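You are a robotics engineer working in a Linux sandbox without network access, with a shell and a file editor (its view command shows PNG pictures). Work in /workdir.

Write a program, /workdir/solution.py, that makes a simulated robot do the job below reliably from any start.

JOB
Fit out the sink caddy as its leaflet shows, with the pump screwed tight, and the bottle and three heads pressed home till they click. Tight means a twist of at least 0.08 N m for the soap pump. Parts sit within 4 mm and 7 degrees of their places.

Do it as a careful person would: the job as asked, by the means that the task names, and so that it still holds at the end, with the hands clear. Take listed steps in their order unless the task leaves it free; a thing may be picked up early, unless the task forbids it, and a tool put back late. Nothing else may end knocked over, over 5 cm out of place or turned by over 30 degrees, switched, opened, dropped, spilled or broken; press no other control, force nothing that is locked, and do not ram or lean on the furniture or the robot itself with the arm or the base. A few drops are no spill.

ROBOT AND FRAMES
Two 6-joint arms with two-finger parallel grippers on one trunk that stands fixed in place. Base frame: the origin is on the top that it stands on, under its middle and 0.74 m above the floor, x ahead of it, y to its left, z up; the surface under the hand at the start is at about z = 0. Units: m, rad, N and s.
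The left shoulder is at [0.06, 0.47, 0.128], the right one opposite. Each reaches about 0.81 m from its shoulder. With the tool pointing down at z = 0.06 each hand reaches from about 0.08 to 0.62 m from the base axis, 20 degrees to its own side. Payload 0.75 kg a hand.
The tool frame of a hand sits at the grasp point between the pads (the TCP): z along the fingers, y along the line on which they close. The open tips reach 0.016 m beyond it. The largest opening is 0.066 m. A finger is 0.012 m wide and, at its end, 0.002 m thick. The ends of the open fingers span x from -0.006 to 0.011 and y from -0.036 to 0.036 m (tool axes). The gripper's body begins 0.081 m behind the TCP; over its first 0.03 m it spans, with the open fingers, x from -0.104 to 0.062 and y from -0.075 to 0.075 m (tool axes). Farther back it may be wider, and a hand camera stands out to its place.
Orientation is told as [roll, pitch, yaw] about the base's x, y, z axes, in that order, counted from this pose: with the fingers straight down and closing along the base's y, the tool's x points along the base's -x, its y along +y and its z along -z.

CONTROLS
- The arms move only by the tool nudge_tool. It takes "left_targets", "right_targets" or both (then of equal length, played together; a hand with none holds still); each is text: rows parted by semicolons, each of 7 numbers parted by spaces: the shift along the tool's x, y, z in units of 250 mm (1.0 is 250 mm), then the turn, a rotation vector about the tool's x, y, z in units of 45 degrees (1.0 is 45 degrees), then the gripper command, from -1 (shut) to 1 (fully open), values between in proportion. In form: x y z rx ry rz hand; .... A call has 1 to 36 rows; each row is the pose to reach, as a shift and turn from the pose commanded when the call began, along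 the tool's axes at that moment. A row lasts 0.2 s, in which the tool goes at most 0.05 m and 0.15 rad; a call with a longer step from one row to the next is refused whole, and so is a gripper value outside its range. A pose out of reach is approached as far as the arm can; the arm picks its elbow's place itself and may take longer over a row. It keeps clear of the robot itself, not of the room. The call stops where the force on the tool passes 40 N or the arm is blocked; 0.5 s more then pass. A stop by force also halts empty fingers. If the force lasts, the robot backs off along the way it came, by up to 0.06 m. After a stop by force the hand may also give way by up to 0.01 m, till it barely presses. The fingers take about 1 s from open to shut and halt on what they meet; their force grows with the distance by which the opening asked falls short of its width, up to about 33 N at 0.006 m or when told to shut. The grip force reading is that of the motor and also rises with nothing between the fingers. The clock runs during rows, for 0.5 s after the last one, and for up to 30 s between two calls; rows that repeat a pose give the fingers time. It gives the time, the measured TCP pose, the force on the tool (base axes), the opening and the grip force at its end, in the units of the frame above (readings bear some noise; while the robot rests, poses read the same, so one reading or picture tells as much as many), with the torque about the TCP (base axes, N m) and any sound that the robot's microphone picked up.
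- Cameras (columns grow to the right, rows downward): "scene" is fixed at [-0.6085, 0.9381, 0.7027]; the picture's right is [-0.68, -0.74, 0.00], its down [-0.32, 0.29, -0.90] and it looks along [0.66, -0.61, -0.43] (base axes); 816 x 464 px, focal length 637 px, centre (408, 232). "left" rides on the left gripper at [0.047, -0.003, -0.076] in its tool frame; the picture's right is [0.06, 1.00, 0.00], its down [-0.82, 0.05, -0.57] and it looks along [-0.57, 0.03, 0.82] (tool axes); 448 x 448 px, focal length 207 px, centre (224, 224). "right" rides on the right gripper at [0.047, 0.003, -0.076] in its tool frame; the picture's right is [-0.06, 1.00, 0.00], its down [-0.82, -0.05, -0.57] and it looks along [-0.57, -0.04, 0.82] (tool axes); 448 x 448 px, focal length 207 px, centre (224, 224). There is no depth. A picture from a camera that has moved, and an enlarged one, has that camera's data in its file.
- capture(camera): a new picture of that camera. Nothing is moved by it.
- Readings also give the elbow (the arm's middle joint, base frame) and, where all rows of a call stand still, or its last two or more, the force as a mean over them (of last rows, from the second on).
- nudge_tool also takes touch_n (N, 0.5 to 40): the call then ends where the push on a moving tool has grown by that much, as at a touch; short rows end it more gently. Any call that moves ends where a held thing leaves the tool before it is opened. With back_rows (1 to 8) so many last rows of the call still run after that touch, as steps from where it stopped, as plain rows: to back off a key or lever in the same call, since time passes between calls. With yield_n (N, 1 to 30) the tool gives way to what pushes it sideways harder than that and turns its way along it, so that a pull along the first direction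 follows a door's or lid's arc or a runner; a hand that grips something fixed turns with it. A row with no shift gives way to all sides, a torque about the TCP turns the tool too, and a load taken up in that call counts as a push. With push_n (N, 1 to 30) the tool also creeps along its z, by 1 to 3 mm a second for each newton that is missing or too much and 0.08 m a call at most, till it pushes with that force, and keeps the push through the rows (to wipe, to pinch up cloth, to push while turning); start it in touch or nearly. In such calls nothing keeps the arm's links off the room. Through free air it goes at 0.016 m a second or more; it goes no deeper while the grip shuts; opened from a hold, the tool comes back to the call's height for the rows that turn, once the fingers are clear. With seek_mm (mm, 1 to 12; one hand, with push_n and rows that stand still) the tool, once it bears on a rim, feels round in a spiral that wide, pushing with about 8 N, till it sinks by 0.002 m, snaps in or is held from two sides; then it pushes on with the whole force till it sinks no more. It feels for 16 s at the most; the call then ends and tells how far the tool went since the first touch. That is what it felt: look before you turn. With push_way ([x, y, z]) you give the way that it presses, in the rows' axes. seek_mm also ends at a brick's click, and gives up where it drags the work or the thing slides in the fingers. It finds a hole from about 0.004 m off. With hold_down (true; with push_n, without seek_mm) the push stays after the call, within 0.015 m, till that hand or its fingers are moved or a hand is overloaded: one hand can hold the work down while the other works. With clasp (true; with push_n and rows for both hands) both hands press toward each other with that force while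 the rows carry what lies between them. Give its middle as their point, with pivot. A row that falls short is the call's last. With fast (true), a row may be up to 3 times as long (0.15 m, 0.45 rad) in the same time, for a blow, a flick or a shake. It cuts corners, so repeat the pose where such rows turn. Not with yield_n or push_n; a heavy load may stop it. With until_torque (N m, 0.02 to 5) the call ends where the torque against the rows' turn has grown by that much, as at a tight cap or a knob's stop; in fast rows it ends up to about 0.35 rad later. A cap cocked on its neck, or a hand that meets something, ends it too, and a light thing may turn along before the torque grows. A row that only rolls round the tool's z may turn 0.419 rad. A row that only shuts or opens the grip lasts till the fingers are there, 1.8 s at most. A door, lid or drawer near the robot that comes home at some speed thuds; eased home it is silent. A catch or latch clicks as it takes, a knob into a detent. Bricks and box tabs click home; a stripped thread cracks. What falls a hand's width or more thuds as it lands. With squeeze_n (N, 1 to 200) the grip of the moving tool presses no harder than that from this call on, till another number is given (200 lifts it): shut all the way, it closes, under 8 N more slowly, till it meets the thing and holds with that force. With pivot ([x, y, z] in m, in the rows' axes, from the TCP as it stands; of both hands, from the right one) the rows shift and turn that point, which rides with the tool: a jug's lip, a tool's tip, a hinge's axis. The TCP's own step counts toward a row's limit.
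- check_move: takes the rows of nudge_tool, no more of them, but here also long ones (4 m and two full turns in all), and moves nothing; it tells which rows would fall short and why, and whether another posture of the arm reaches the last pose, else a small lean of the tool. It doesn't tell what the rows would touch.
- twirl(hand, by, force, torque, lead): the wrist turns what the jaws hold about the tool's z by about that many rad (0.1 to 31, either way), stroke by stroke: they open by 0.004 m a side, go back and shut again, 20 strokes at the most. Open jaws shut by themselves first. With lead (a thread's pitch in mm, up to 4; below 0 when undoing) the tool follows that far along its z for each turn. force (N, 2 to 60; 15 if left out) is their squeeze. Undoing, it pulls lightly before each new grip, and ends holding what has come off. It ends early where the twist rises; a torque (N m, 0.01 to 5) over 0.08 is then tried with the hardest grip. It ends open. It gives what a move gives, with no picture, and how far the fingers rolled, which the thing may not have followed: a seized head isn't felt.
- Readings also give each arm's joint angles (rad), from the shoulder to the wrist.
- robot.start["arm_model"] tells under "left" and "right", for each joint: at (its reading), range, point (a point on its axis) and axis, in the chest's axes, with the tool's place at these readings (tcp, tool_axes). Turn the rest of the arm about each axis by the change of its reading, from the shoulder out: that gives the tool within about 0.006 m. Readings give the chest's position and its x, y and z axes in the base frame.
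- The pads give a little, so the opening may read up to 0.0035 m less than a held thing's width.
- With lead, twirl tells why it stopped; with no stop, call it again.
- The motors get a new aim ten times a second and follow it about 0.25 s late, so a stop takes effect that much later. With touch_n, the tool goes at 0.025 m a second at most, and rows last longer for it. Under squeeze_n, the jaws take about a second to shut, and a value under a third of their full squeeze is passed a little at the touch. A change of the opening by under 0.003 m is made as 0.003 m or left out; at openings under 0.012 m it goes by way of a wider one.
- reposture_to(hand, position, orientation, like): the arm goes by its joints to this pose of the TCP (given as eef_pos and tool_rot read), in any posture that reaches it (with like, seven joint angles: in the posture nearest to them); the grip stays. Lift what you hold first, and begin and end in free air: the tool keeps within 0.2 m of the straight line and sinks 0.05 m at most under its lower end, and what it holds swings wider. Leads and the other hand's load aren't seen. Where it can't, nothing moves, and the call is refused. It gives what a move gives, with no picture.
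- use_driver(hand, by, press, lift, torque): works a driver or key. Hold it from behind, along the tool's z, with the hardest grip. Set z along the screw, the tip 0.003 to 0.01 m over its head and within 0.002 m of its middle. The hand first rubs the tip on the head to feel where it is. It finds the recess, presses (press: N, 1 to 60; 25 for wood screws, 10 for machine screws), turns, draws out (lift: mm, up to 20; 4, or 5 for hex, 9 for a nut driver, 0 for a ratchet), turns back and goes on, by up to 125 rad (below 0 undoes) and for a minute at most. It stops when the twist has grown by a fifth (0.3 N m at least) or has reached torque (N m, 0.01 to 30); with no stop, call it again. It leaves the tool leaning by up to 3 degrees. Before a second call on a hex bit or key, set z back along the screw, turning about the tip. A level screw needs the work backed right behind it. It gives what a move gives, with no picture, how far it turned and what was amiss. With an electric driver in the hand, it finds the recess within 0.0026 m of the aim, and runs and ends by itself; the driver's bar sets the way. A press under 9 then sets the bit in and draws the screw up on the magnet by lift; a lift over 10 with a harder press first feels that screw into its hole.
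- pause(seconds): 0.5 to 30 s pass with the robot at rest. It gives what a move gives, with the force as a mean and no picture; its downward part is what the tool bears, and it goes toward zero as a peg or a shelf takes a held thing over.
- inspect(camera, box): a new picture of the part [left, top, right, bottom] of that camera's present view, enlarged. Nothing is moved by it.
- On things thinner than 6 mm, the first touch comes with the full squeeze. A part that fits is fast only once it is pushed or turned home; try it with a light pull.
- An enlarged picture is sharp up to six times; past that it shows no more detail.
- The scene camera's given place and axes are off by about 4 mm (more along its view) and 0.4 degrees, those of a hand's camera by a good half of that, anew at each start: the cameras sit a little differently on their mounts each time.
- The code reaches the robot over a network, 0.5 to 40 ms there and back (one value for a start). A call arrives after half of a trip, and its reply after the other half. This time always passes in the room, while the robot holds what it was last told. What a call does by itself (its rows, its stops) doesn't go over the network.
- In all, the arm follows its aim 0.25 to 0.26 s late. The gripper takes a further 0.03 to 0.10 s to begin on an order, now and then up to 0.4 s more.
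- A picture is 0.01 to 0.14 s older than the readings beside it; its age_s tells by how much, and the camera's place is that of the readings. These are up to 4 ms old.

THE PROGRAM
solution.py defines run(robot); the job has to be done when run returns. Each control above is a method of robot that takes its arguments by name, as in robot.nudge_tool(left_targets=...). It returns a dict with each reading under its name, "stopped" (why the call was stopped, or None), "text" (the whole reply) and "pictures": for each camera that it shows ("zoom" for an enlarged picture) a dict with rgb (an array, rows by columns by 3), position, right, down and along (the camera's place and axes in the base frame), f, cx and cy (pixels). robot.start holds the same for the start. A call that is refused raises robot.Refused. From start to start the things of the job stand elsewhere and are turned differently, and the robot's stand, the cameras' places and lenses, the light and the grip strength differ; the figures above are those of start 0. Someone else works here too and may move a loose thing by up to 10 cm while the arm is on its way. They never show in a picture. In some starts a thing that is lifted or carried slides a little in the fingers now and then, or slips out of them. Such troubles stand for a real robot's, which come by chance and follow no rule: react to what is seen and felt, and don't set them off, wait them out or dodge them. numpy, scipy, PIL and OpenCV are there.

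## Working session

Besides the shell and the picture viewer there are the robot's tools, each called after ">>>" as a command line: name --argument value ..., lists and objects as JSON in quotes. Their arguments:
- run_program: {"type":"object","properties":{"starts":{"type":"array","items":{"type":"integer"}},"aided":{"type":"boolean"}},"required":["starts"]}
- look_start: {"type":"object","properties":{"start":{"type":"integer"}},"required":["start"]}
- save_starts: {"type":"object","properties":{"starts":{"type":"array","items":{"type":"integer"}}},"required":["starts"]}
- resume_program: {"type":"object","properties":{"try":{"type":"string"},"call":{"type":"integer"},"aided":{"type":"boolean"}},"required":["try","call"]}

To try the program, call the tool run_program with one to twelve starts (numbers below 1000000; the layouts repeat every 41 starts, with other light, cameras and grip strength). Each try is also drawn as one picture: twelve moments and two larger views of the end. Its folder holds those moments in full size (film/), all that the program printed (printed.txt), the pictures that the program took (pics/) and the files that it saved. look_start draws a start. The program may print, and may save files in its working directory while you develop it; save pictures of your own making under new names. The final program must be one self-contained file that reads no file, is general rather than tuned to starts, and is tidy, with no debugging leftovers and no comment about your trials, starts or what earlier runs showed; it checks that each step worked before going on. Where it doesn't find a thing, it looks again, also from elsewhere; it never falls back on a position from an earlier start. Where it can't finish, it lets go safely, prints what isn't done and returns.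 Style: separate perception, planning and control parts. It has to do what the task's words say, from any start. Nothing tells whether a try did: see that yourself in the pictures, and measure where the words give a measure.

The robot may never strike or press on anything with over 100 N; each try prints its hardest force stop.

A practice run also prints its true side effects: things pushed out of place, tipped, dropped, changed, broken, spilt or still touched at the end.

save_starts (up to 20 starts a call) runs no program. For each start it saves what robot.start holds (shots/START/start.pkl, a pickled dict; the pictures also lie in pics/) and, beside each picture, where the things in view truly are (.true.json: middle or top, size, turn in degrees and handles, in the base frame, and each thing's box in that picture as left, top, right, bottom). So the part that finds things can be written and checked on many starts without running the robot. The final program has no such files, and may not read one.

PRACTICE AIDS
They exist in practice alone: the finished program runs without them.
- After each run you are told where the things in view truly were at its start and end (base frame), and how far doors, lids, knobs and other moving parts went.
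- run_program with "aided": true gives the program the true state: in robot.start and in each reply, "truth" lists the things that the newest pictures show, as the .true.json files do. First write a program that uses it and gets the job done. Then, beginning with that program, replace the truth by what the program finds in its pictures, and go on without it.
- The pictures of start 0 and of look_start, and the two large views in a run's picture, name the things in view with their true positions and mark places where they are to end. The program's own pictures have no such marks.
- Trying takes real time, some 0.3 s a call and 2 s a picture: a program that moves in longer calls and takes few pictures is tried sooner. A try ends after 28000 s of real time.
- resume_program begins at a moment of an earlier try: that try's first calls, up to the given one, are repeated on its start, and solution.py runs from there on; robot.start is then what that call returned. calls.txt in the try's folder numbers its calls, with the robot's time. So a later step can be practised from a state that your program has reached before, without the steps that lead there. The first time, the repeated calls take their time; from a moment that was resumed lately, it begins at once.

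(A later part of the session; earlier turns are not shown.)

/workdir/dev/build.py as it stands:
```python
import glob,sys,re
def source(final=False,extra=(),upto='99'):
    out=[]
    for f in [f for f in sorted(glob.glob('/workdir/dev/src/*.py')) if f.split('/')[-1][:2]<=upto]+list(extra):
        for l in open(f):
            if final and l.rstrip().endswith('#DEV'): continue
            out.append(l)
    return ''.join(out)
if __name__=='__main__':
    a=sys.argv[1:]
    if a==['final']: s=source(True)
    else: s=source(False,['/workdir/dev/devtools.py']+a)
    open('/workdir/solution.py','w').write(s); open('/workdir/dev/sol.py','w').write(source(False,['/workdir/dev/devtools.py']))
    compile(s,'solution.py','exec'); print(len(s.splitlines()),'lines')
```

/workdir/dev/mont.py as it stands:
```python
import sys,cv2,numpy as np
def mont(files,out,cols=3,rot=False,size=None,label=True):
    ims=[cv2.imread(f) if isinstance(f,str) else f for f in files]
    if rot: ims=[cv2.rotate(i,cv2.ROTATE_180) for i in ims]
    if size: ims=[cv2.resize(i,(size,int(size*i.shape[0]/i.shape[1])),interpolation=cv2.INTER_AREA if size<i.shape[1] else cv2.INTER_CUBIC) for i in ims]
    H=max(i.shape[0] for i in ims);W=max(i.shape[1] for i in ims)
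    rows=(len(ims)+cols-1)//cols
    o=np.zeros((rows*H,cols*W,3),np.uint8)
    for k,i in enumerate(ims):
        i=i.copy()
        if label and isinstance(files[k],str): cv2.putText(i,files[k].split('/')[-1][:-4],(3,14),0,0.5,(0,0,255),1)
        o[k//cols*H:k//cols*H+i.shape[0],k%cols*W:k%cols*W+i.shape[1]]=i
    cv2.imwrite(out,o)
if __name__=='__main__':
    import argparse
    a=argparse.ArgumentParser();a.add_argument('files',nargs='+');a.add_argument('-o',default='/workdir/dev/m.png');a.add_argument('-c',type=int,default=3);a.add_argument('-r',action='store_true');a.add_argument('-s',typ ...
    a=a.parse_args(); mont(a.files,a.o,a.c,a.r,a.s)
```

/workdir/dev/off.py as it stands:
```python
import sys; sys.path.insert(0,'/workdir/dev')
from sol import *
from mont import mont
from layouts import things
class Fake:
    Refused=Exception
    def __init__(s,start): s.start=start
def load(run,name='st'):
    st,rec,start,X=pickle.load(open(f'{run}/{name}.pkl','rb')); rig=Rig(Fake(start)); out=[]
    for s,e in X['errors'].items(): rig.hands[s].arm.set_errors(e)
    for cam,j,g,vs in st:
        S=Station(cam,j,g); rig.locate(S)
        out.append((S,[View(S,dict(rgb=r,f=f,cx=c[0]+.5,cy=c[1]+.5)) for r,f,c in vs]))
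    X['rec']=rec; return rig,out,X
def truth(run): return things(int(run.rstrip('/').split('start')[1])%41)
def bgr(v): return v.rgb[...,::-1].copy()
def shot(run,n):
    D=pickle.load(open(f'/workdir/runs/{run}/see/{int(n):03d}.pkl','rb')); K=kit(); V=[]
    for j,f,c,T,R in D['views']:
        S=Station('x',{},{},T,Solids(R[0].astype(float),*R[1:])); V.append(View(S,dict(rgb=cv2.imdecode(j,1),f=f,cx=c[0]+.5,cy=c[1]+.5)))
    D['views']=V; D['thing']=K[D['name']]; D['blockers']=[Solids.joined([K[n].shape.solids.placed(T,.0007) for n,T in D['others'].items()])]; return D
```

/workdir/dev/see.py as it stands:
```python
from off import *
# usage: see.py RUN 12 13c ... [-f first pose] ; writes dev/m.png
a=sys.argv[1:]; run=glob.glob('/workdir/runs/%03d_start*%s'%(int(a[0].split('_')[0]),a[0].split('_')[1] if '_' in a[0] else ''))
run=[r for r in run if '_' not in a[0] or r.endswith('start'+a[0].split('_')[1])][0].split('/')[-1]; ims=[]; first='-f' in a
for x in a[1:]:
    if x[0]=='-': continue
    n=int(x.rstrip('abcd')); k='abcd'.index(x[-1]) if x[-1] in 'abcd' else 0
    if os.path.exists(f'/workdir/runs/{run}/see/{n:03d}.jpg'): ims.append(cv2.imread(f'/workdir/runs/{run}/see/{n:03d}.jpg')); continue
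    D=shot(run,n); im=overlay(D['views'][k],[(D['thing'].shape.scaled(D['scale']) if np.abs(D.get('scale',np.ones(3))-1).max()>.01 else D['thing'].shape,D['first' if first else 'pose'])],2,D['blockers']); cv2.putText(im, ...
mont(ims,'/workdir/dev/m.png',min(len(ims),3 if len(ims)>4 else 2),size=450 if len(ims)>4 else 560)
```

View /workdir/runs/077_start232/film.png

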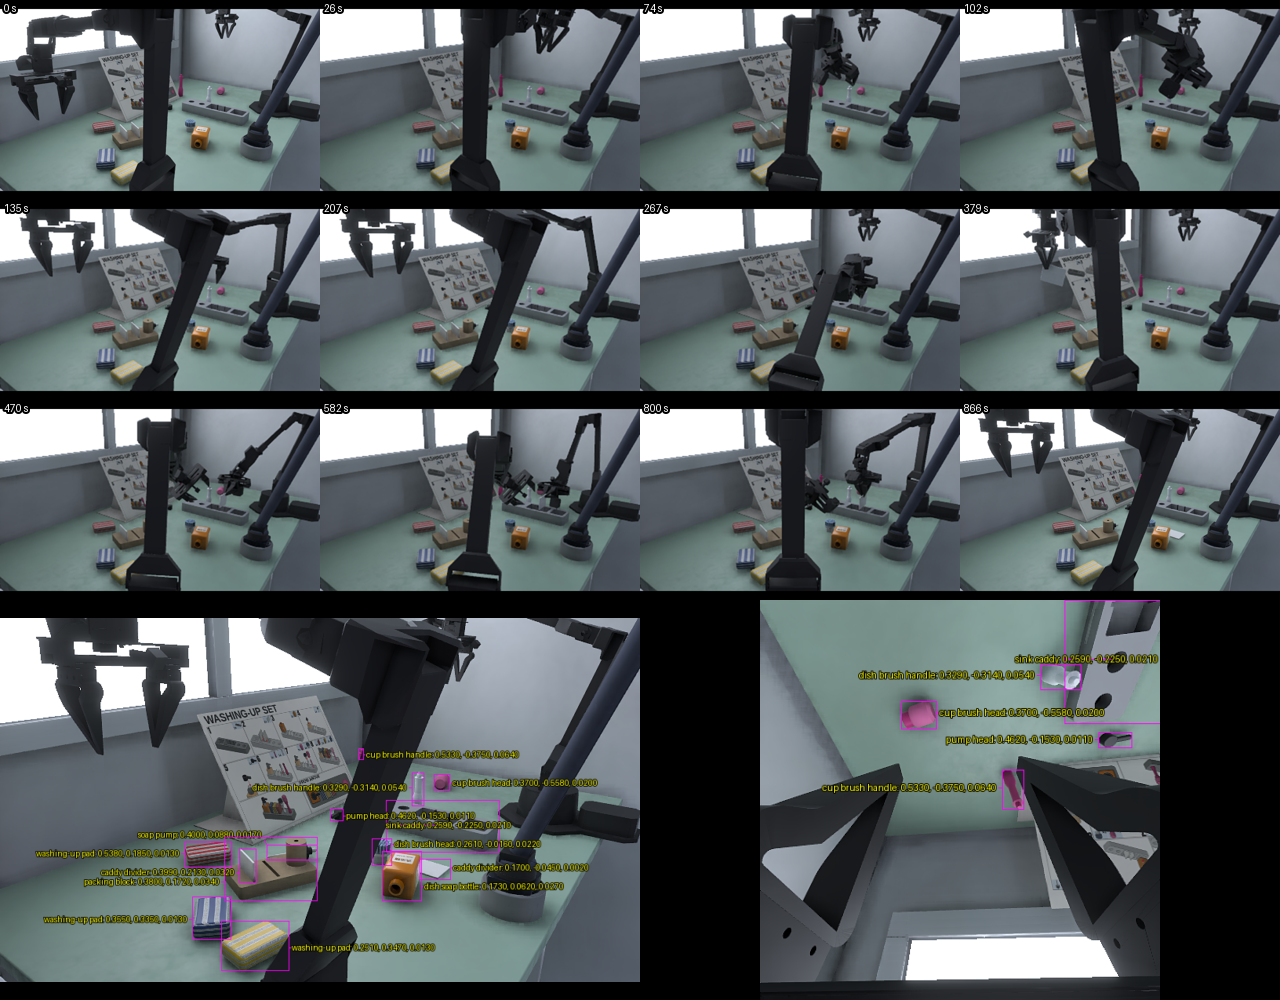

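```bash
cd /workdir && rm -f dev/m.png; python3 dev/build.py; P=runs/077_start232/pics; python3 dev/mont.py $P/219_zoom.png $P/224_zoom.png $P/226_zoom.png $P/274_zoom.png $P/276_zoom.png $P/369_zoom.png $P/371_zoom.png $P/384_zoom.png $P/386_zoom.png -c 3 -s 400; ls $P | tail -62 | tr '\n' ' ' | sed 's/[0-9a-z_]*\.json //g'
```

```text
3210 lines
577_zoom.png 578_zoom.png 580_right.png 581_zoom.png 582_zoom.png 586_left.png 587_zoom.png 590_left.png 591_zoom.png 594_right.png 595_zoom.png 597_right.png 598_zoom.png 601_zoom.png 605_zoom.png 614_zoom.png 617_zoom.png 619_zoom.png 620_zoom.png 621_zoom.png 622_zoom.png 635_zoom.png 637_zoom.png 638_zoom.png 639_zoom.png 640_zoom.png 654_zoom.png 656_zoom.png 657_zoom.png 658_zoom.png 659_zoom.png 
```

View /workdir/dev/m.png

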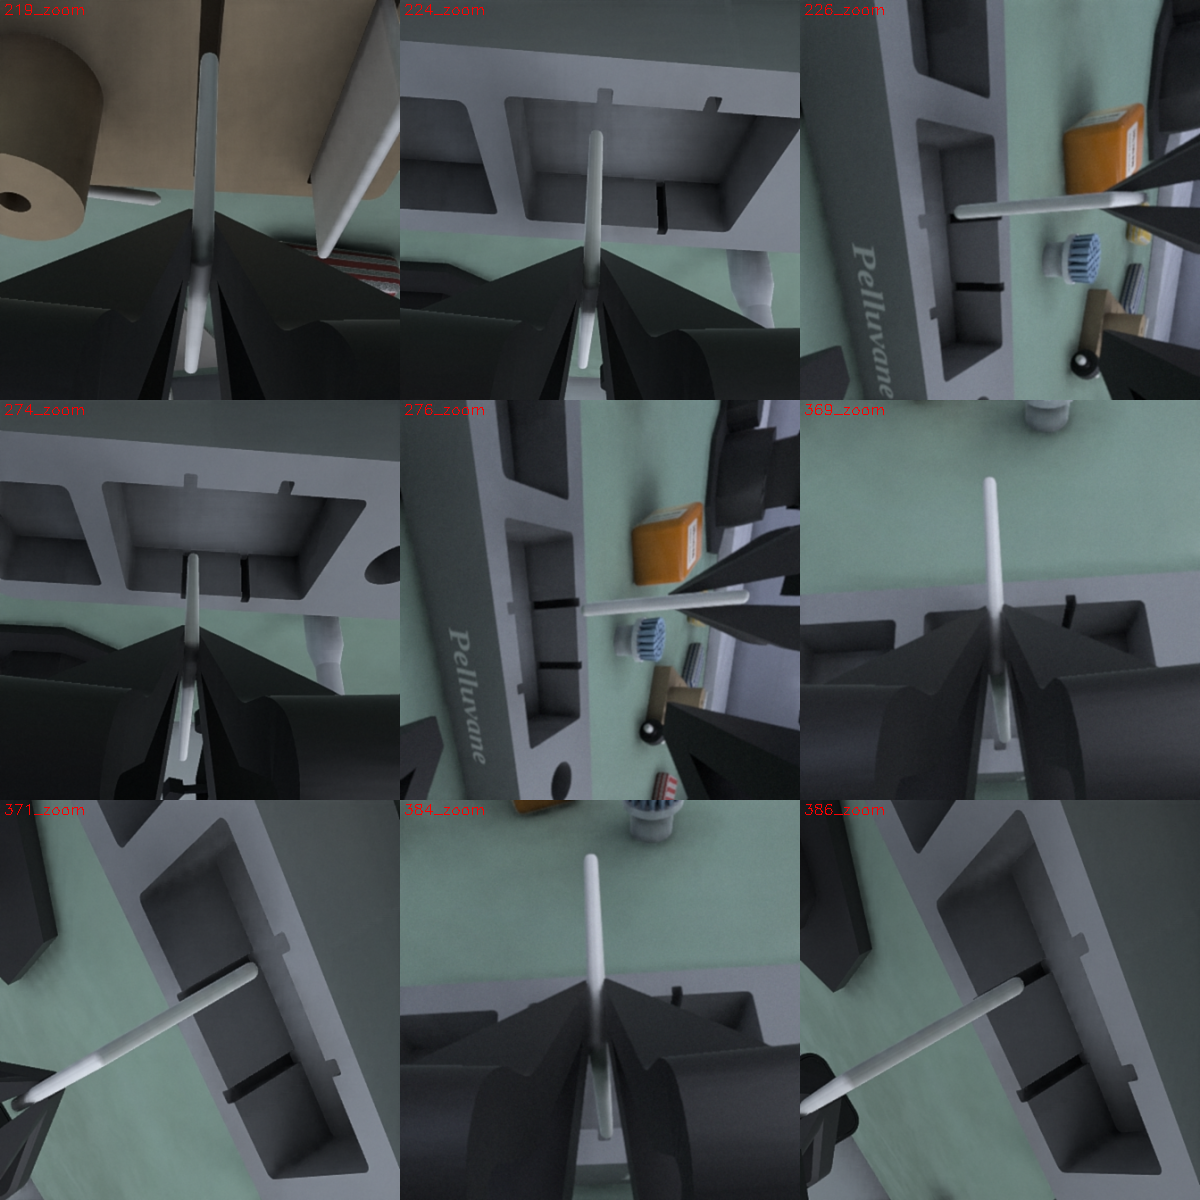

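>>> run_program --starts '[232,235]' --aided true

```text
start 232: the program ran to its end; ended at 2372 s after 1725 calls; force stops 0; side effects: none; picture: runs/078_start232/film.png
truly, at the start (base frame, m): sink caddy middle [0.259, -0.225, 0.021], turned 0.0 degrees; caddy divider middle [0.398, 0.214, 0.032], turned -114.0 degrees; caddy divider middle [0.38, 0.173, 0.032], turned -114.0 degrees; washing-up pad middle [0.355, 0.335, 0.013], turned 28.0 degrees; washing-up pad middle [0.251, 0.347, 0.013], turned -19.0 degrees; washing-up pad middle [0.538, 0.185, 0.013], turned 70.0 degrees; dish brush handle middle [0.329, -0.314, 0.054], turned -79.0 degrees; cup brush handle middle [0.533, -0.375, 0.064], turned -67.0 degrees; dish soap bottle middle [0.173, 0.062, 0.027], turned 107.0 degrees; pump head middle [0.462, -0.153, 0.011], turned 97.0 degrees; dish brush head middle [0.261, -0.016, 0.022], turned 163.0 degrees; cup brush head middle [0.37, -0.558, 0.02], turned -78.0 degrees; packing block middle [0.38, 0.173, 0.034], turned -114.0 degrees
truly, at the end (base frame, m): sink caddy middle [0.259, -0.226, 0.021], turned 0.0 degrees; caddy divider middle [0.245, -0.229, 0.05], turned 180.0 degrees; caddy divider middle [0.22, -0.226, 0.038], turned 0.0 degrees; washing-up pad middle [0.2, -0.227, 0.053], turned -179.0 degrees; washing-up pad middle [0.251, -0.225, 0.065], turned 0.0 degrees; washing-up pad middle [0.538, 0.185, 0.013], turned 70.0 degrees; dish brush handle middle [0.321, -0.226, 0.064], turned -44.0 degrees; cup brush handle middle [0.377, -0.226, 0.074], turned -65.0 degrees; dish soap bottle middle [0.146, -0.226, 0.059], turned 90.0 degrees; soap pump middle [0.146, -0.226, 0.084], turned -7.0 degrees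; pump head middle [0.159, -0.226, 0.134], turned 0.0 degrees; dish brush head middle [0.321, -0.226, 0.127], turned -177.0 degrees; cup brush head middle [0.377, -0.227, 0.155], turned -134.0 degrees; packing block middle [0.377, 0.168, 0.034], turned -115.0 degrees
Trying again: the first divider does not sit right yet.
Trying again: the block is not where it was expected.
Trying again: the fingers met something on their way in.
Trying again: a pose is out of the arm's reach.
Trying again: the yellow pad is not where it was expected.
Trying again: the fingers met something on their way in.
Trying again: the yellow pad is not where it was expected.
Trying again: the yellow pad is not where it was expected.
Giving up: the yellow pad could not be fitted.
Not done: yellow pad, red pad.
snap snap, pop snap snap snap pop

start 235: the program ran to its end; ended at 784 s after 623 calls; force stops 0; side effects: none; picture: runs/078_start235/film.png
truly, at the start (base frame, m): sink caddy middle [0.345, -0.055, 0.021], turned -80.0 degrees; caddy divider middle [0.41, 0.345, 0.032], turned -90.0 degrees; caddy divider middle [0.41, 0.3, 0.032], turned -90.0 degrees; washing-up pad middle [0.618, 0.263, 0.013], turned 79.0 degrees; washing-up pad middle [0.227, 0.28, 0.013], turned 23.0 degrees; washing-up pad middle [0.138, -0.057, 0.013], turned 81.0 degrees; dish brush handle middle [0.406, -0.253, 0.054], turned -89.0 degrees; cup brush handle middle [0.398, -0.311, 0.064], turned -93.0 degrees; dish soap bottle middle [0.104, 0.154, 0.027], turned 6.0 degrees; soap pump middle [0.341, 0.492, 0.017], turned -48.0 degrees; pump head middle [0.192, -0.187, 0.011], turned -143.0 degrees; dish brush head middle [0.272, -0.306, 0.022], turned -22.0 degrees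; cup brush head middle [0.475, -0.326, 0.02], turned 67.0 degrees; packing block middle [0.41, 0.3, 0.034], turned -90.0 degrees; caddy leaflet middle [0.576, -0.026, 0.133], turned -96.0 degrees
truly, at the end (base frame, m): sink caddy middle [0.344, -0.054, 0.021], turned -80.0 degrees; caddy divider middle [0.343, -0.05, 0.038], turned 100.0 degrees; caddy divider middle [0.337, -0.016, 0.038], turned -80.0 degrees; washing-up pad middle [0.618, 0.263, 0.013], turned 79.0 degrees; washing-up pad middle [0.226, 0.281, 0.013], turned -98.0 degrees; washing-up pad middle [0.138, -0.057, 0.013], turned 81.0 degrees; dish brush handle middle [0.406, -0.253, 0.054], turned -89.0 degrees; cup brush handle middle [0.398, -0.311, 0.064], turned -93.0 degrees; dish soap bottle middle [0.231, 0.21, 0.038], turned 120.0 degrees; soap pump middle [0.341, 0.492, 0.017], turned -48.0 degrees; pump head middle [0.192, -0.187, 0.011], turned -143.0 degrees; dish brush head middle [0.272, -0.306, 0.022], turned -22.0 degrees; cup brush head middle [0.475, -0.326, 0.02], turned 67.0 degrees; packing block middle [0.41, 0.3, 0.034], turned -90.0 degrees
Trying again: stopped in row 11 (left hand): the held thing left the tool; the commanded pose is now the measured one.
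Trying again: no way was found to bring the bottle to its place.
Trying again: no way was found to bring the bottle to its place.
Trying again: no way was found to bring the bottle to its place.
Trying again: no way was found to bring the bottle to its place.
Trying again: no way was found to bring the bottle to its place.
Giving up: the bottle could not be fitted.
Not done: bottle, pump, pump head, dish handle, cup handle, dish head, cup head, blue pad, yellow pad, red pad.
```

```bash
cd /workdir; awk '/CHECKPOINT first divider/{p=1} /CHECKPOINT bottle/{exit} p' runs/078_start232/log.txt | grep -v "confirm\|candidate" | cut -c1-170 | head -190
```

```text
CHECKPOINT first divider 179 t 242.9 cpu 25
   route first divider seat 2.32
   pick left lean 42 up 0.0 cost 1.27 [396.3  170.78  57.38]
  [1] block sup 0.62 seen 672 moved [-2.1 -3.   0. ] mm [-0.   0.  -0.4] deg
  [2] first divider sup 0.75 seen 142 moved [-0.   1.5 -0.4] mm [-2.6 -0.2  0.4] deg
   call 184 check_move None {'every row is in reach': ''}
  [3] first divider sup 0.76 seen 90 moved [-0.   0.5  0.6] mm [0.5 0.5 0.6] deg
   eased in [ 0.21 -0.39  1.18] [-0.9  0.4  0.7]
   grasp gap 0.0027
  [4] first divider in the hand sup 1.00 seen 158 moved [ 2.7 -0.9  2.1] mm [-0.5 -1.1  0.1] deg
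CHECKPOINT picked 196 t 274.7 cpu 32
   route first divider seat 1.05
   seat left lean 42 up 0.0 cost 1.05 [ 221.49 -199.4    61.73]
  [5] first divider in the hand sup 0.99 seen 156 moved [0.  0.9 1.5] mm [ 1.7 -0.1  0. ] deg
  [6] caddy sup 0.93 seen 2435 moved [ 0.1 -0.1  0. ] mm [-0.  0. -0.] deg
  [7] caddy sup 0.94 seen 4011 moved [-0.1  0.5  0.5] mm [ 0.1 -0.1  0.1] deg
  [8] first divider sup 0.96 seen 628 moved [ 0.1 -0.8 -1.3] mm [-1.5 -0.3  0. ] deg
   at 4.0 [ 0.05 -0.65 37.26] [-0.4  0.6  0. ]
   at 0.0 [-0.37 -0.58 32.05] [-0.7 -0.9  1. ]
   at -3.0 [ 0.18 -0.29 31.08] [-0.7  6.5  8.6]
   bear 2.5 [-0.06  2.17 25.99] [ 0.3 -1.8  0.6] 0.0027
   bear 2.0 [-0.22  2.11 16.42] [ 0.6 -2.2  1.3] 0.0027
   bear 2.0 [-0.27  1.76 13.69] [ 0.9 -2.   1.8] 0.0027
   bear 2.0 [-0.87  2.05 11.47] [-1.3  3.   1.5] 0.0027
   bear 2.0 [-0.55  1.58  8.96] [ 1.5 -4.4  1.5] 0.0027
   bear 2.0 [-0.54  1.88  6.36] [-0.1  1.7  1.1] 0.0027
   bear 2.0 [-0.06  1.97  2.93] [ 0.4 -1.7  1.2] 0.0027
   bear 2.0 [-0.46  1.66  1.84] [-0.2  1.   4.7] 0.0027
   bear 2.0 [0.39 1.41 2.01] [-1.   1.7  4.1] 0.0027
   bear 3.5 [0.26 1.26 1.72] [-0.4  3.   4.8] 0.0027
   bear 0.5 [0.23 1.34 1.78] [-0.1   1.37  2.47] 0.0027
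  [9] snap down
  [10] caddy sup 0.88 seen 3007 moved [0.3 0.5 0. ] mm [ 0.   0.  -0.2] deg
  [11] caddy sup 0.91 seen 4156 moved [-0.   0.3  0.1] mm [ 0.1 -0.   0.1] deg
  [12] first divider sup 0.97 seen 411 moved [-0.1 -0.5 -0.8] mm [-1.8  0.  -0.1] deg
   misfit [-2.07  1.88  3.25]
CHECKPOINT released 231 t 330.3 cpu 33
TROUBLE 231 the first divider does not sit right yet 
CHECKPOINT first divider 231 t 330.3 cpu 33
  [13] caddy sup 0.93 seen 2666 moved [-0.1 -0.7 -0. ] mm [ 0.   0.  -0.2] deg
  [14] caddy sup 0.95 seen 3749 moved [ 0.   0.9 -1.1] mm [ 0.2 -0.  -0.1] deg
  [15] first divider sup 0.99 seen 672 moved [ 0.1  0.6 -0.5] mm [ 1.7 -0.  -0.1] deg
   misfit [-0.29  0.55  2.81]
CHECKPOINT released 241 t 351.3 cpu 37
CHECKPOINT second divider 241 t 351.3 cpu 37
   route second divider hand 3.64
   pick left lean 32 up 0.0 cost 0.49 [415.79 207.52  62.22]
  [16] block sup 0.54 seen 814 moved [1.2 0.3 0. ] mm [0.  0.  0.6] deg
TROUBLE 244 the block is not where it was expected 
CHECKPOINT second divider 308 t 429.9 cpu 46
   route second divider seat 2.36
   pick left lean 53 up 0.0 cost 1.02 [367.88 224.06  60.17]
  [17] block sup 0.69 seen 804 moved [0.8 0.4 0. ] mm [-0.  -0.  -0.4] deg
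  [18] second divider sup 1.00 seen 74 moved [ 0.3  1.1 -0.2] mm [ 2.2 -0.7 -0.8] deg
   call 312 check_move None {'every row is in reach': ''}
  [19] second divider sup 1.00 seen 82 moved [0.2 0.5 0.1] mm [ 0.6 -0.3 -0. ] deg
   eased in [-0.17 -0.4  -0.31] [ 1.4 -1.  -1.1]
   grasp gap 0.0027
  [20] second divider in the hand sup 1.00 seen 150 moved [-2.8  1.2  1.6] mm [0.4 0.6 0.1] deg
CHECKPOINT picked 324 t 455.8 cpu 53
   route second divider seat 1.34
   seat left lean 54 up 0.0 cost 1.34 [ 256.45 -193.35   64.  ]
  [21] second divider in the hand sup 0.97 seen 148 moved [ 0.   0.4 -0.3] mm [-0.3 -0.1  0.1] deg
  [22] caddy sup 0.90 seen 1842 moved [-0.   0.9  0. ] mm [ 0.  0. -0.] deg
  [23] caddy sup 0.93 seen 3045 moved [-0.1  0.2  0.2] mm [ 0.1 -0.1  0.1] deg
  [24] second divider sup 0.92 seen 620 moved [ 0.   0.2 -0.1] mm [ 0.5 -0.2 -0. ] deg
   at 4.0 [-0.43  0.2  36.21] [-0.7  0.  -0.6]
   at 0.0 [-0.74 -1.79 36.97] [ 0.3 -1.1  0.1]
   at -3.0 [ 1.51  0.61 28.87] [-0.6  0.   0.5]
   bear 2.0 [ 0.78  0.96 28.15] [-0.8  0.7  2.9] 0.0027
   bear 3.5 [ 1.06  0.64 26.96] [-0.4  1.5  6.9] 0.0027
   bear 2.9 [ 0.48  0.93 26.36] [-1.3  3.4  5.1] 0.0027
   bear 4.4 [ 0.5   1.36 25.39] [ 0.6 -0.1  5.3] 0.0027
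   bear 3.9 [ 0.56  1.34 24.49] [-1.2  3.7  5.4] 0.0027
   bear 3.5 [ 0.55  1.49 24.08] [0.9 2.3 4.9] 0.0027
   bear 5.0 [ 0.5   3.19 21.69] [-1.5  1.1  4.1] 0.0027
   bear 3.8 [ 0.86  2.58 20.73] [-0.1  4.6  5.7] 0.0027
   bear 3.3 [ 0.2   2.16 20.41] [-0.6  2.7  5.1] 0.0027
   bear 4.8 [ 0.44  2.75 18.39] [-1.4  3.8  7.1] 0.0027
   bear 3.8 [ 1.11  1.95 18.33] [-1.   7.1  7.7] 0.0027
   bear 5.3 [ 1.36  2.42 16.69] [-1.3  5.7  9.9] 0.0027
   bear 4.5 [ 1.02  2.5  15.39] [-0.8  4.   6.3] 0.0027
   bear 3.8 [ 0.95  2.84 14.62] [-1.1  4.4  4.3] 0.0027
   bear 5.3 [ 1.21  3.78 12.61] [-2.   7.1  7. ] 0.0027
   bear 4.3 [ 1.16  3.58 11.85] [-1.4  8.6  6.3] 0.0027
   bear 5.8 [1.49 4.24 9.12] [-2.4 12.4  9.2] 0.0027
   bear 4.5 [1.45 4.61 7.41] [-1.2  6.6  6.2] 0.0027
   bear 3.6 [1.84 3.98 6.34] [-2.4  9.7  5.4] 0.0027
   bear 3.1 [1.45 3.19 6.07] [-1.9  9.7  8. ] 0.0027
   bear 4.6 [1.5  3.26 4.56] [-0.7  5.4  6.7] 0.0027
   bear 3.8 [1.27 3.29 3.34] [-1.2  7.3  6. ] 0.0027
   bear 3.2 [1.08 3.38 2.23] [-1.9  7.2  5.1] 0.0027
   bear 2.6 [1.56 2.77 2.04] [-1.5  6.4  4.9] 0.0027
   bear 4.1 [1.45 2.69 1.48] [-0.8  2.7  7.2] 0.0027
   bear 0.5 [1.18 2.61 1.58] [-1.54  6.3   5.  ] 0.0027
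  [25] snap down
  [26] caddy sup 0.90 seen 2642 moved [ 0.6 -2.2  0. ] mm [ 0.  -0.   0.5] deg
  [27] caddy sup 0.94 seen 3562 moved [0.2 1.3 0.5] mm [ 0.3 -0.  -0.1] deg
  [28] second divider sup 0.88 seen 301 moved [ 0.1 -0.8  0.9] mm [-2.6 -0.1 -0.1] deg
   misfit [1.26 2.29 3.84]
CHECKPOINT released 373 t 563.1 cpu 56
```

```bash
cd /workdir && awk '/CHECKPOINT blue pad/{p=1} p' runs/078_start232/log.txt | grep -v "confirm [a-z ]* 0.[6-9]\|confirm [a-z ]* 1.0\|candidate\|check_move" | cut -c1-150 | head -120; grep -n "def best_view" -A22 dev/src/50_space.py; grep -n "def viewpoints" -A22 dev/src/50_space.py
```

```text
CHECKPOINT blue pad 830 t 1215.2 cpu 95
   route blue pad table 1.91
   pick left lean 36 up 0.0 cost 0.35 [370.87 321.06  20.5 ]
  [124] blue pad sup 1.00 seen 280 moved [-1.   2.5  0. ] mm [ 0.   0.  -0.3] deg
  [125] blue pad sup 0.98 seen 284 moved [-1.7  0.1 -0. ] mm [-0.  -0.   0.4] deg
   eased in [ 0.21 -0.25  0.01] [ 1.5 -1.2  0.8]
   grasp gap 0.0371
  [126] blue pad in the hand sup 1.00 seen 216 moved [ 0.3 -1.2 -1.5] mm [ 2.4  2.  -0.4] deg
CHECKPOINT picked 849 t 1243.8 cpu 98
   route blue pad table 1.56
   table left lean 54 up 0.0 cost 0.32 [142.01  39.05  73.88]
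  [127] blue pad in the hand sup 0.95 seen 214 moved [-0.2  0.   0.3] mm [ 0.2 -0.5 -0.1] deg
   set down [-0.3 -0.4  0.3]
  [128] blue pad sup 1.00 seen 282 moved [ 0.9 -1.3  0. ] mm [ 0.  0. -0.] deg
   route blue pad seat 0.04
   pick right lean 0 up 0.0 cost 0.04 [135.9   33.72  78.  ]
  [129] blue pad sup 0.92 seen 154 moved [ 1.9  1.6 -0. ] mm [-0.   0.  -0.1] deg
  [130] blue pad sup 0.95 seen 190 moved [ 0.1 -0.1 -0. ] mm [-0.   0.  -0.3] deg
   eased in [ 0.67  1.33 -1.32] [ 1.1  2.2 -1. ]
   grasp gap 0.0374
  [131] blue pad in the hand sup 0.93 seen 190 moved [-0.8 -1.  -0.9] mm [-0.  -0.8  0.5] deg
CHECKPOINT picked 882 t 1289.9 cpu 100
   route blue pad seat 0.0
   seat right lean 0 up 0.0 cost 0.0 [ 205.31 -221.59   88.  ]
  [132] blue pad in the hand sup 0.98 seen 174 moved [-0.7 -0.1  0.7] mm [-1.2 -0.4 -0.6] deg
  [133] caddy sup 0.93 seen 1755 moved [-1.7  0.  -0. ] mm [-0.   0.  -0.1] deg
  [134] caddy sup 0.94 seen 2783 moved [ 0.2 -0.  -0.8] mm [-0.1  0.  -0. ] deg
  [135] blue pad sup 0.94 seen 704 moved [ 0.3 -0.  -0.7] mm [ 0.2  0.  -0.1] deg
   at 4.0 [ 0.24 -0.03 59.92] [-1.  -0.7 -1.2]
   at 0.0 [ 1.84 -0.6  56.64] [0.2 0.  1. ]
   at -3.0 [-0.38  0.99 51.99] [0.9 1.2 1. ]
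   at 4.0 [ 0.87 -0.96 36.44] [-0.4 -1.7 -0.5]
   at 0.0 [ 1.62  2.1  32.57] [0.6 0.3 0.4]
   at -3.0 [-0.63 -0.34 28.81] [1.3 0.9 1. ]
   bear 2.0 [-0.02 -0.13 20.8 ] [0.2 0.2 0.6] 0.0374
   bear 2.0 [ 1.49 -0.99 16.64] [-0.6 -1.1  0.5] 0.0374
   bear 2.0 [-0.68  0.13 13.55] [ 0.6 -0.3  0.1] 0.0374
   bear 2.0 [-1.17  0.43  9.94] [-0.3 -0.3 -0.2] 0.0374
   bear 2.0 [-0.03  0.62  7.08] [-0.5  0.3 -0.1] 0.0374
   bear 2.0 [-0.2  -0.47  4.25] [0.2 0.3 0.2] 0.0374
   bear 2.0 [-0.44 -1.5   0.25] [-0.4 -0.5 -0.7] 0.0374
   bear 2.0 [ 1.29  1.71 -1.2 ] [-0.6 -0.7  6.4] 0.0374
   bear 2.0 [ 1.45  2.14 -1.78] [1.1 0.6 4.2] 0.0374
  [136] snap down
  [137] caddy sup 0.91 seen 2066 moved [-0.1 -0.  -0. ] mm [-0.  0.  0.] deg
  [138] caddy sup 0.92 seen 2638 moved [-0.1  0.  -0.5] mm [ 0.   0.2 -0. ] deg
  [139] blue pad sup 0.94 seen 492 moved [-0.2 -0.2 -0.3] mm [-0.1  0.6 -0.6] deg
   misfit [-1.18  0.82  4.52]
CHECKPOINT released 924 t 1351.4 cpu 101
CHECKPOINT yellow pad 924 t 1351.4 cpu 101
   route yellow pad table 1.83
   pick left lean 48 up 0.0 cost 0.4 [239.89 320.32  19.1 ]
  [140] yellow pad sup 0.79 seen 212 moved [ 1.6  6.2 -0. ] mm [ 0.  -0.  -0.2] deg
  [141] yellow pad sup 0.78 seen 156 moved [ 0.4  1.6 -0. ] mm [-0.   0.   0.5] deg
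   eased in [ 0.49 -5.44  1.7 ] [-0.6 -9.7 13.2]
TROUBLE 935 the fingers met something on their way in 
   confirm yellow pad 0.56 1.07 0.51
CHECKPOINT yellow pad 1000 t 1446.2 cpu 105
   route yellow pad table 1.88
   pick left lean 36 up 0.0 cost 0.31 [240.41 327.54  20.51]
  [142] yellow pad sup 0.97 seen 300 moved [1.5 0.7 0. ] mm [ 0.  -0.  -0.2] deg
  [143] yellow pad sup 0.79 seen 272 moved [-0.4  1.8  0. ] mm [0.  0.  0.9] deg
   eased in [ 0.3  -1.09  1.24] [ 0.4 -3.5 11.5]
   grasp gap 0.0382
  [144] yellow pad in the hand sup 1.00 seen 178 moved [-1.1 -5.4  2.7] mm [ 1.2 -0.4 -0.8] deg
CHECKPOINT picked 1016 t 1467.9 cpu 107
   route yellow pad table 1.57
   table left lean 54 up 0.0 cost 0.35 [142.01 -30.95  73.88]
  [145] yellow pad in the hand sup 1.00 seen 166 moved [0.3 0.3 0.6] mm [0.  0.4 0. ] deg
   set down [-0.3  2.9  3.1]
  [146] yellow pad sup 0.99 seen 298 moved [-1.5 -0.1  0. ] mm [ 0.  -0.  -0.5] deg
   route yellow pad seat 0.03
   pick right lean 7 up 0.0 cost 0.01 [132.45 -35.72  77.93]
  [147] yellow pad sup 0.96 seen 152 moved [ 1.5  0.9 -0. ] mm [-0.   0.  -0.1] deg
  [148] yellow pad sup 0.97 seen 154 moved [-0.3 -0.3 -0. ] mm [-0.   0.  -0.5] deg
   eased in [ 0.03  0.33 -2.27] [-0.1  1.1 -1.3]
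   grasp gap 0.0378
  [149] yellow pad in the hand sup 1.00 seen 118 moved [ 0.3 -0.1 -0.8] mm [ 0.5  0.2 -0.1] deg
CHECKPOINT picked 1048 t 1511.5 cpu 109
   route yellow pad seat 0.01
   seat right lean 7 up 0.0 cost 0.01 [ 237.91 -221.71   87.91]
  [150] yellow pad in the hand sup 0.80 seen 110 moved [ 2.6 -0.1  1.9] mm [-0.1 -0.4 -0.4] deg
   swung 12
  [151] caddy sup 0.87 seen 1579 moved [ 0.2  0.3 -0. ] mm [-0. -0.  0.] deg
  [152] caddy sup 0.87 seen 2766 moved [ 0.1  0.  -0.3] mm [-0.  -0.1 -0. ] deg
  [153] yellow pad sup 0.95 seen 600 moved [-0.1  0.  -0.1] mm [ 0.2 -0.2  0. ] deg
   swung 15
TROUBLE 1055 a pose is out of the arm's reach 
CHECKPOINT yellow pad 1118 t 1585.0 cpu 112
   route yellow pad table 1.38
   table right lean 33 up 0.0 cost 0.1 [ 243.21 -350.57   74.56]
  [154] yellow pad in the hand sup 0.97 seen 124 moved [-0.2  0.1 -0.6] mm [ 0.3  0.3 -1.2] deg
   set down [0.2 1.2 0.5]
  [155] yellow pad sup 0.99 seen 154 moved [ 2.4 -0.8 -0. ] mm [ 0.   0.  -1.1] deg
   route yellow pad seat 0.08
   pick right lean 15 up 0.0 cost 0.02 [ 244.97 -350.84   77.66]
  [156] yellow pad sup 0.92 seen 152 moved [ 0.  0. -0.] mm [ 0.  -0.  -1.1] deg
  [157] yellow pad sup 0.89 seen 150 moved [-0.7  0.  -0. ] mm [-0.  -0.   0.4] deg
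   eased in [ 0.02  0.22 -0.05] [1.1 0.3 0.8]
   grasp gap 0.0382
  [158] yellow pad in the hand sup 0.97 seen 116 moved [ 0.2  0.3 -2.2] mm [-0.1  0.2  0.2] deg
CHECKPOINT picked 1145 t 1614.3 cpu 113
   route yellow pad seat 0.06
   seat right lean 15 up 0.0 cost 0.06 [ 236.7  -221.66   87.68]
  [159] yellow pad in the hand sup 0.90 seen 116 moved [-0.3 -0.  -0.1] mm [ 0.1 -0.2 -0.3] deg
  [160] caddy sup 0.87 seen 1607 moved [ 0.3  0.4 -0. ] mm [ 0. -0. -0.] deg
  [161] caddy sup 0.89 seen 2607 moved [ 0.1 -0.  -0.6] mm [ 0. -0.  0.] deg
  [162] yellow pad sup 0.95 seen 706 moved [-0.1 -0.  -0.7] mm [-0.  -0.1  0.1] deg
   at 4.0 [ 1.54  1.83 62.52] [0.8 1.5 0. ]
   at 0.0 [-0.33  0.97 57.09] [-0.5  0.8  1.2]
   at -3.0 [ 1.91  0.98 51.75] [1.  0.8 5.1]
   at 4.0 [ 0.09  0.68 36.52] [0.4 2.1 0.8]
   at 0.0 [ 0.54 -1.28 33.22] [-0.1 -0.1  0.9]
   at -3.0 [ 3.84  0.58 29.83] [ 1.7 -0.9  8. ]
   bear 2.5 [-1.36  0.17 26.71] [ 1.1 -0.9  2.8] 0.0382
   bear 2.0 [ 0.35  1.87 21.52] [0.4 1.4 5. ] 0.0382
   bear 2.0 [-0.74  0.26 18.6 ] [0.3 0.8 2.4] 0.0382
   bear 2.0 [-0.9  -1.05 16.4 ] [0.5 0.1 2.7] 0.0382
   bear 2.0 [-0.21 -1.09 13.02] [ 0.6 -0.2  1.1] 0.0382
   bear 2.0 [-0.13  0.27 10.11] [-0.2 -0.5  0.7] 0.0382
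198:def best_view(space, q_now, points, blockers, beside=None):
199-    """A posture that shows the points from the side, past the blockers. beside is the place of
200-    another camera whose line of sight should be crossed."""
201-    centre = points.mean(0)
202-    q, cameras = viewpoints(space, centre, (0.2, 0.27, 0.35, 0.45, 0.56), np.array([25, 45, 60, 72]) * DEG)
203-    if not len(q):
204-        raise Trouble("there is no place to look from")
205-    eyes, which = np.unique(cameras[:, :3, 3].round(4), axis=0, return_inverse=True)
206-    sight = unit(eyes - centre)
207-    merit = 3 * np.array([1 - blockers.hide(points, eye).mean() for eye in eyes]) \
208-        - 1.5 * length(eyes - centre) - np.abs(sight[:, 2] - 0.55)
209-    if beside is not None:
210-        merit += length(np.cross(sight, unit(beside - centre)))
211-    return q[np.argmax(merit[which] - 0.12 * travel(q - q_now))]
183:def viewpoints(space, point, distances, tilts, margin=20 * MM):
184-    """Postures that show the point in the part of the hand camera's picture that the fingers
185-    leave free, with their camera poses. tilts are angles of sight from the vertical."""
186-    quarter = np.arange(12) * 30 * DEG
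187-    heading, tilt, roll, distance = np.array([
188-        (h, t, r, d) for t in tilts for h in (quarter if t else [0.0]) for r in quarter for d in distances]).T
189-    sight = spin(2, heading) @ spin(1, tilt) @ spin(2, roll) @ DOWNWARD
190-    tools = sight @ spin(1, 8 * DEG)
191-    tools[:, :3, 3] = point - sight[:, :3, 2] * distance[:, None] - tools[:, :3, :3] @ space.arm.mount[:3, 3]
192-    q, room = space.arm.solve(tools)
193-    q, tools = q[room > 0.1], tools[room > 0.1]
194-    free = space.allows(q, margin)
195-    return q[free], tools[free] @ space.arm.mount
196-
197-
198-def best_view(space, q_now, points, blockers, beside=None):
199-    """A posture that shows the points from the side, past the blockers. beside is the place of
200-    another camera whose line of sight should be crossed."""
201-    centre = points.mean(0)
202-    q, cameras = viewpoints(space, centre, (0.2, 0.27, 0.35, 0.45, 0.56), np.array([25, 45, 60, 72]) * DEG)
203-    if not len(q):
204-        raise Trouble("there is no place to look from")
205-    eyes, which = np.unique(cameras[:, :3, 3].round(4), axis=0, return_inverse=True)
```

```bash
cd /workdir && awk '/CHECKPOINT blue pad/{p=1} p' runs/078_start232/log.txt | grep -v "confirm [a-z ]* 0.[6-9]\|confirm [a-z ]* 1.0\|candidate\|check_move" | cut -c1-150 | sed -n 121,190p; grep -n "heard" runs/078_start232/log.txt | cut -c1-100; rm -f dev/m.png; python3 dev/see.py 78_232 24 28 162
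```

```text
   bear 2.0 [-0.69 -0.13  6.89] [0.5 0.5 1. ] 0.0382
   bear 2.0 [-0.34 -1.33  3.26] [0.4 0.4 0.4] 0.0382
   bear 2.0 [ 0.11  0.42 -0.27] [ 0.8 -0.8  0.9] 0.0382
   bear 2.0 [ 0.11  0.19 -3.7 ] [0.7 0.1 1.8] 0.0382
   bear 2.0 [-0.41  0.71 -7.04] [0.5 0.7 1.6] 0.0382
  [163] snap down
  [164] caddy sup 0.80 seen 1728 moved [ 0.9  0.  -0. ] mm [ 0.  -0.  -0.1] deg
  [165] caddy sup 0.82 seen 2442 moved [-0.2  0.  -0.3] mm [ 0.1 -0.  -0. ] deg
  [166] yellow pad sup 0.55 seen 601 moved [ 0.8  1.  -0.1] mm [-0.2 -1.4  0.1] deg
TROUBLE 1193 the yellow pad is not where it was expected 
   confirm yellow pad 0.44 0.61 0.42
   confirm red pad 0.58 0.63 0.54
   confirm yellow pad 0.44 0.61 0.0
   seek yellow pad None
   confirm yellow pad 0.35 1.31 0.53
   confirm yellow pad 0.34 1.27 0.35
      hunt yellow pad [ 252.94 -220.5    63.68] [0.81 1.78 0.71 0.66]
   seek yellow pad [ 252.94 -220.5    63.68]
CHECKPOINT yellow pad 1321 t 1829.8 cpu 133
   route yellow pad table 1.74
   pick right lean 24 up 0.0 cost 0.27 [ 228.19 -220.8    87.76]
  [167] yellow pad sup 0.89 seen 150 moved [-0.1 -1.5 -7.8] mm [ 2.6  2.4 -3.3] deg
  [168] yellow pad sup 0.87 seen 214 moved [0.5 0.5 0.4] mm [ 2.  -3.7 -0.5] deg
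   call 1332 nudge_tool None {'heard': 'pop'}
   eased in [2.58 2.79 5.93] [-1.3 -3.3 20.6]
TROUBLE 1332 the fingers met something on their way in 
CHECKPOINT yellow pad 1395 t 1925.6 cpu 137
   route yellow pad table 1.79
   pick right lean 13 up 0.0 cost 0.25 [ 229.16 -219.94   87.12]
  [169] yellow pad sup 0.99 seen 254 moved [ 1.3 -0.1  1.6] mm [0.7 2.7 0.1] deg
  [170] yellow pad sup 0.99 seen 258 moved [ 0.1 -0.  -0.4] mm [-0.1 -0.1  0. ] deg
   eased in [ 0.13 -0.12  0.02] [ 0.8 -0.1 -0.5]
   grasp gap 0.0371
  [171] yellow pad in the hand sup 0.98 seen 240 moved [ 2.2 -0.4 -4. ] mm [-0.6  2.2 -0.3] deg
CHECKPOINT picked 1416 t 1952.2 cpu 139
   route yellow pad table 1.54
   table right lean 42 up 0.0 cost 0.14 [ 240.   -343.31   75.43]
  [172] yellow pad in the hand sup 0.94 seen 240 moved [-0.1  0.8  0.1] mm [-0.7  0.6  0.3] deg
   set down [ 1.2  0.6 -0.2]
  [173] yellow pad sup 0.99 seen 306 moved [ 0.8  6.1 -0. ] mm [-0.  -0.  -0.1] deg
   route yellow pad seat 0.2
   pick right lean 0 up 0.0 cost 0.0 [ 240.81 -343.9    77.99]
  [174] yellow pad sup 0.97 seen 156 moved [ 0.8  1.4 -0. ] mm [-0.  -0.   0.4] deg
  [175] yellow pad sup 0.97 seen 200 moved [ 0.  0. -0.] mm [-0.  -0.   0.2] deg
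   eased in [-0.66 -1.27 -0.24] [ 0.7 -0.5 -1.5]
   grasp gap 0.0382
  [176] yellow pad in the hand sup 0.97 seen 184 moved [ 0.2 -1.5 -7.7] mm [ 2.2 -0.1 -0. ] deg
CHECKPOINT picked 1446 t 1991.3 cpu 141
   route yellow pad seat 0.2
   seat right lean 0 up 0.0 cost 0.2 [ 238.96 -221.32   87.92]
  [177] yellow pad in the hand sup 0.99 seen 186 moved [ 0.5 -0.  -0.4] mm [0.1 0.3 0.2] deg
  [178] caddy sup 0.83 seen 1490 moved [ 1.8  0.2 -0. ] mm [-0.  0.  0.] deg
  [179] caddy sup 0.84 seen 2635 moved [-0.3 -0.  -1.2] mm [-0.2  0.  -0.1] deg
  [180] yellow pad sup 0.89 seen 768 moved [-0.2  0.1 -0.2] mm [ 1.4 -0.4 -0.4] deg
   at 4.0 [ 1.98  1.48 59.94] [1.  1.6 0.2]
   at 0.0 [ 0.93 -0.61 55.17] [0.9 1.3 0.6]
   at -3.0 [-0.08 -0.81 53.54] [0.9 2.2 1.1]
   bear 2.5 [ 0.02 -2.5  49.13] [-0.9 -0.5  0.4] 0.0382
   at 4.0 [ 0.56  0.62 36.65] [1.1 1.5 0.3]
   at 0.0 [-0.54 -0.33 33.01] [-0.3  0.3  2.9]
   at -3.0 [-0.62  0.12 27.47] [ 0.4 -0.6  2.7]
   bear 2.0 [ 1.28  1.31 19.17] [0.6 0.5 0.9] 0.0367
   bear 2.0 [-0.39 -1.12 16.19] [ 0.1 -0.2 -0.1] 0.0367
   bear 2.0 [ 0.23 -0.68 12.29] [2.1 1.5 1.5] 0.0367
   bear 2.0 [-0.83 -1.07  9.22] [-1.1 -0.9  0.6] 0.0367
   bear 2.0 [0.21 1.45 6.01] [-0.9 -1.1  2.2] 0.0367
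   bear 2.0 [-0.77  1.57  4.21] [-2.   0.1  5.9] 0.0367
   bear 2.0 [-1.08  1.47  1.69] [-1.6  0.8  1. ] 0.0378
   bear 2.0 [-2.8   0.41 -1.72] [-2.1 -0.4  1. ] 0.0378
   bear 2.0 [-4.15  0.9  -5.09] [-5.4  0.1  4. ] 0.0378
215:   call 439 nudge_tool None {'heard': 'snap'}
346:   call 626 nudge_tool None {'heard': 'snap, pop'}
348:   call 627 nudge_tool None {'heard': 'snap'}
454:   call 774 nudge_tool None {'heard': 'snap'}
490:   call 820 nudge_tool None {'heard': 'snap'}
665:   call 1332 nudge_tool None {'heard': 'pop'}
```

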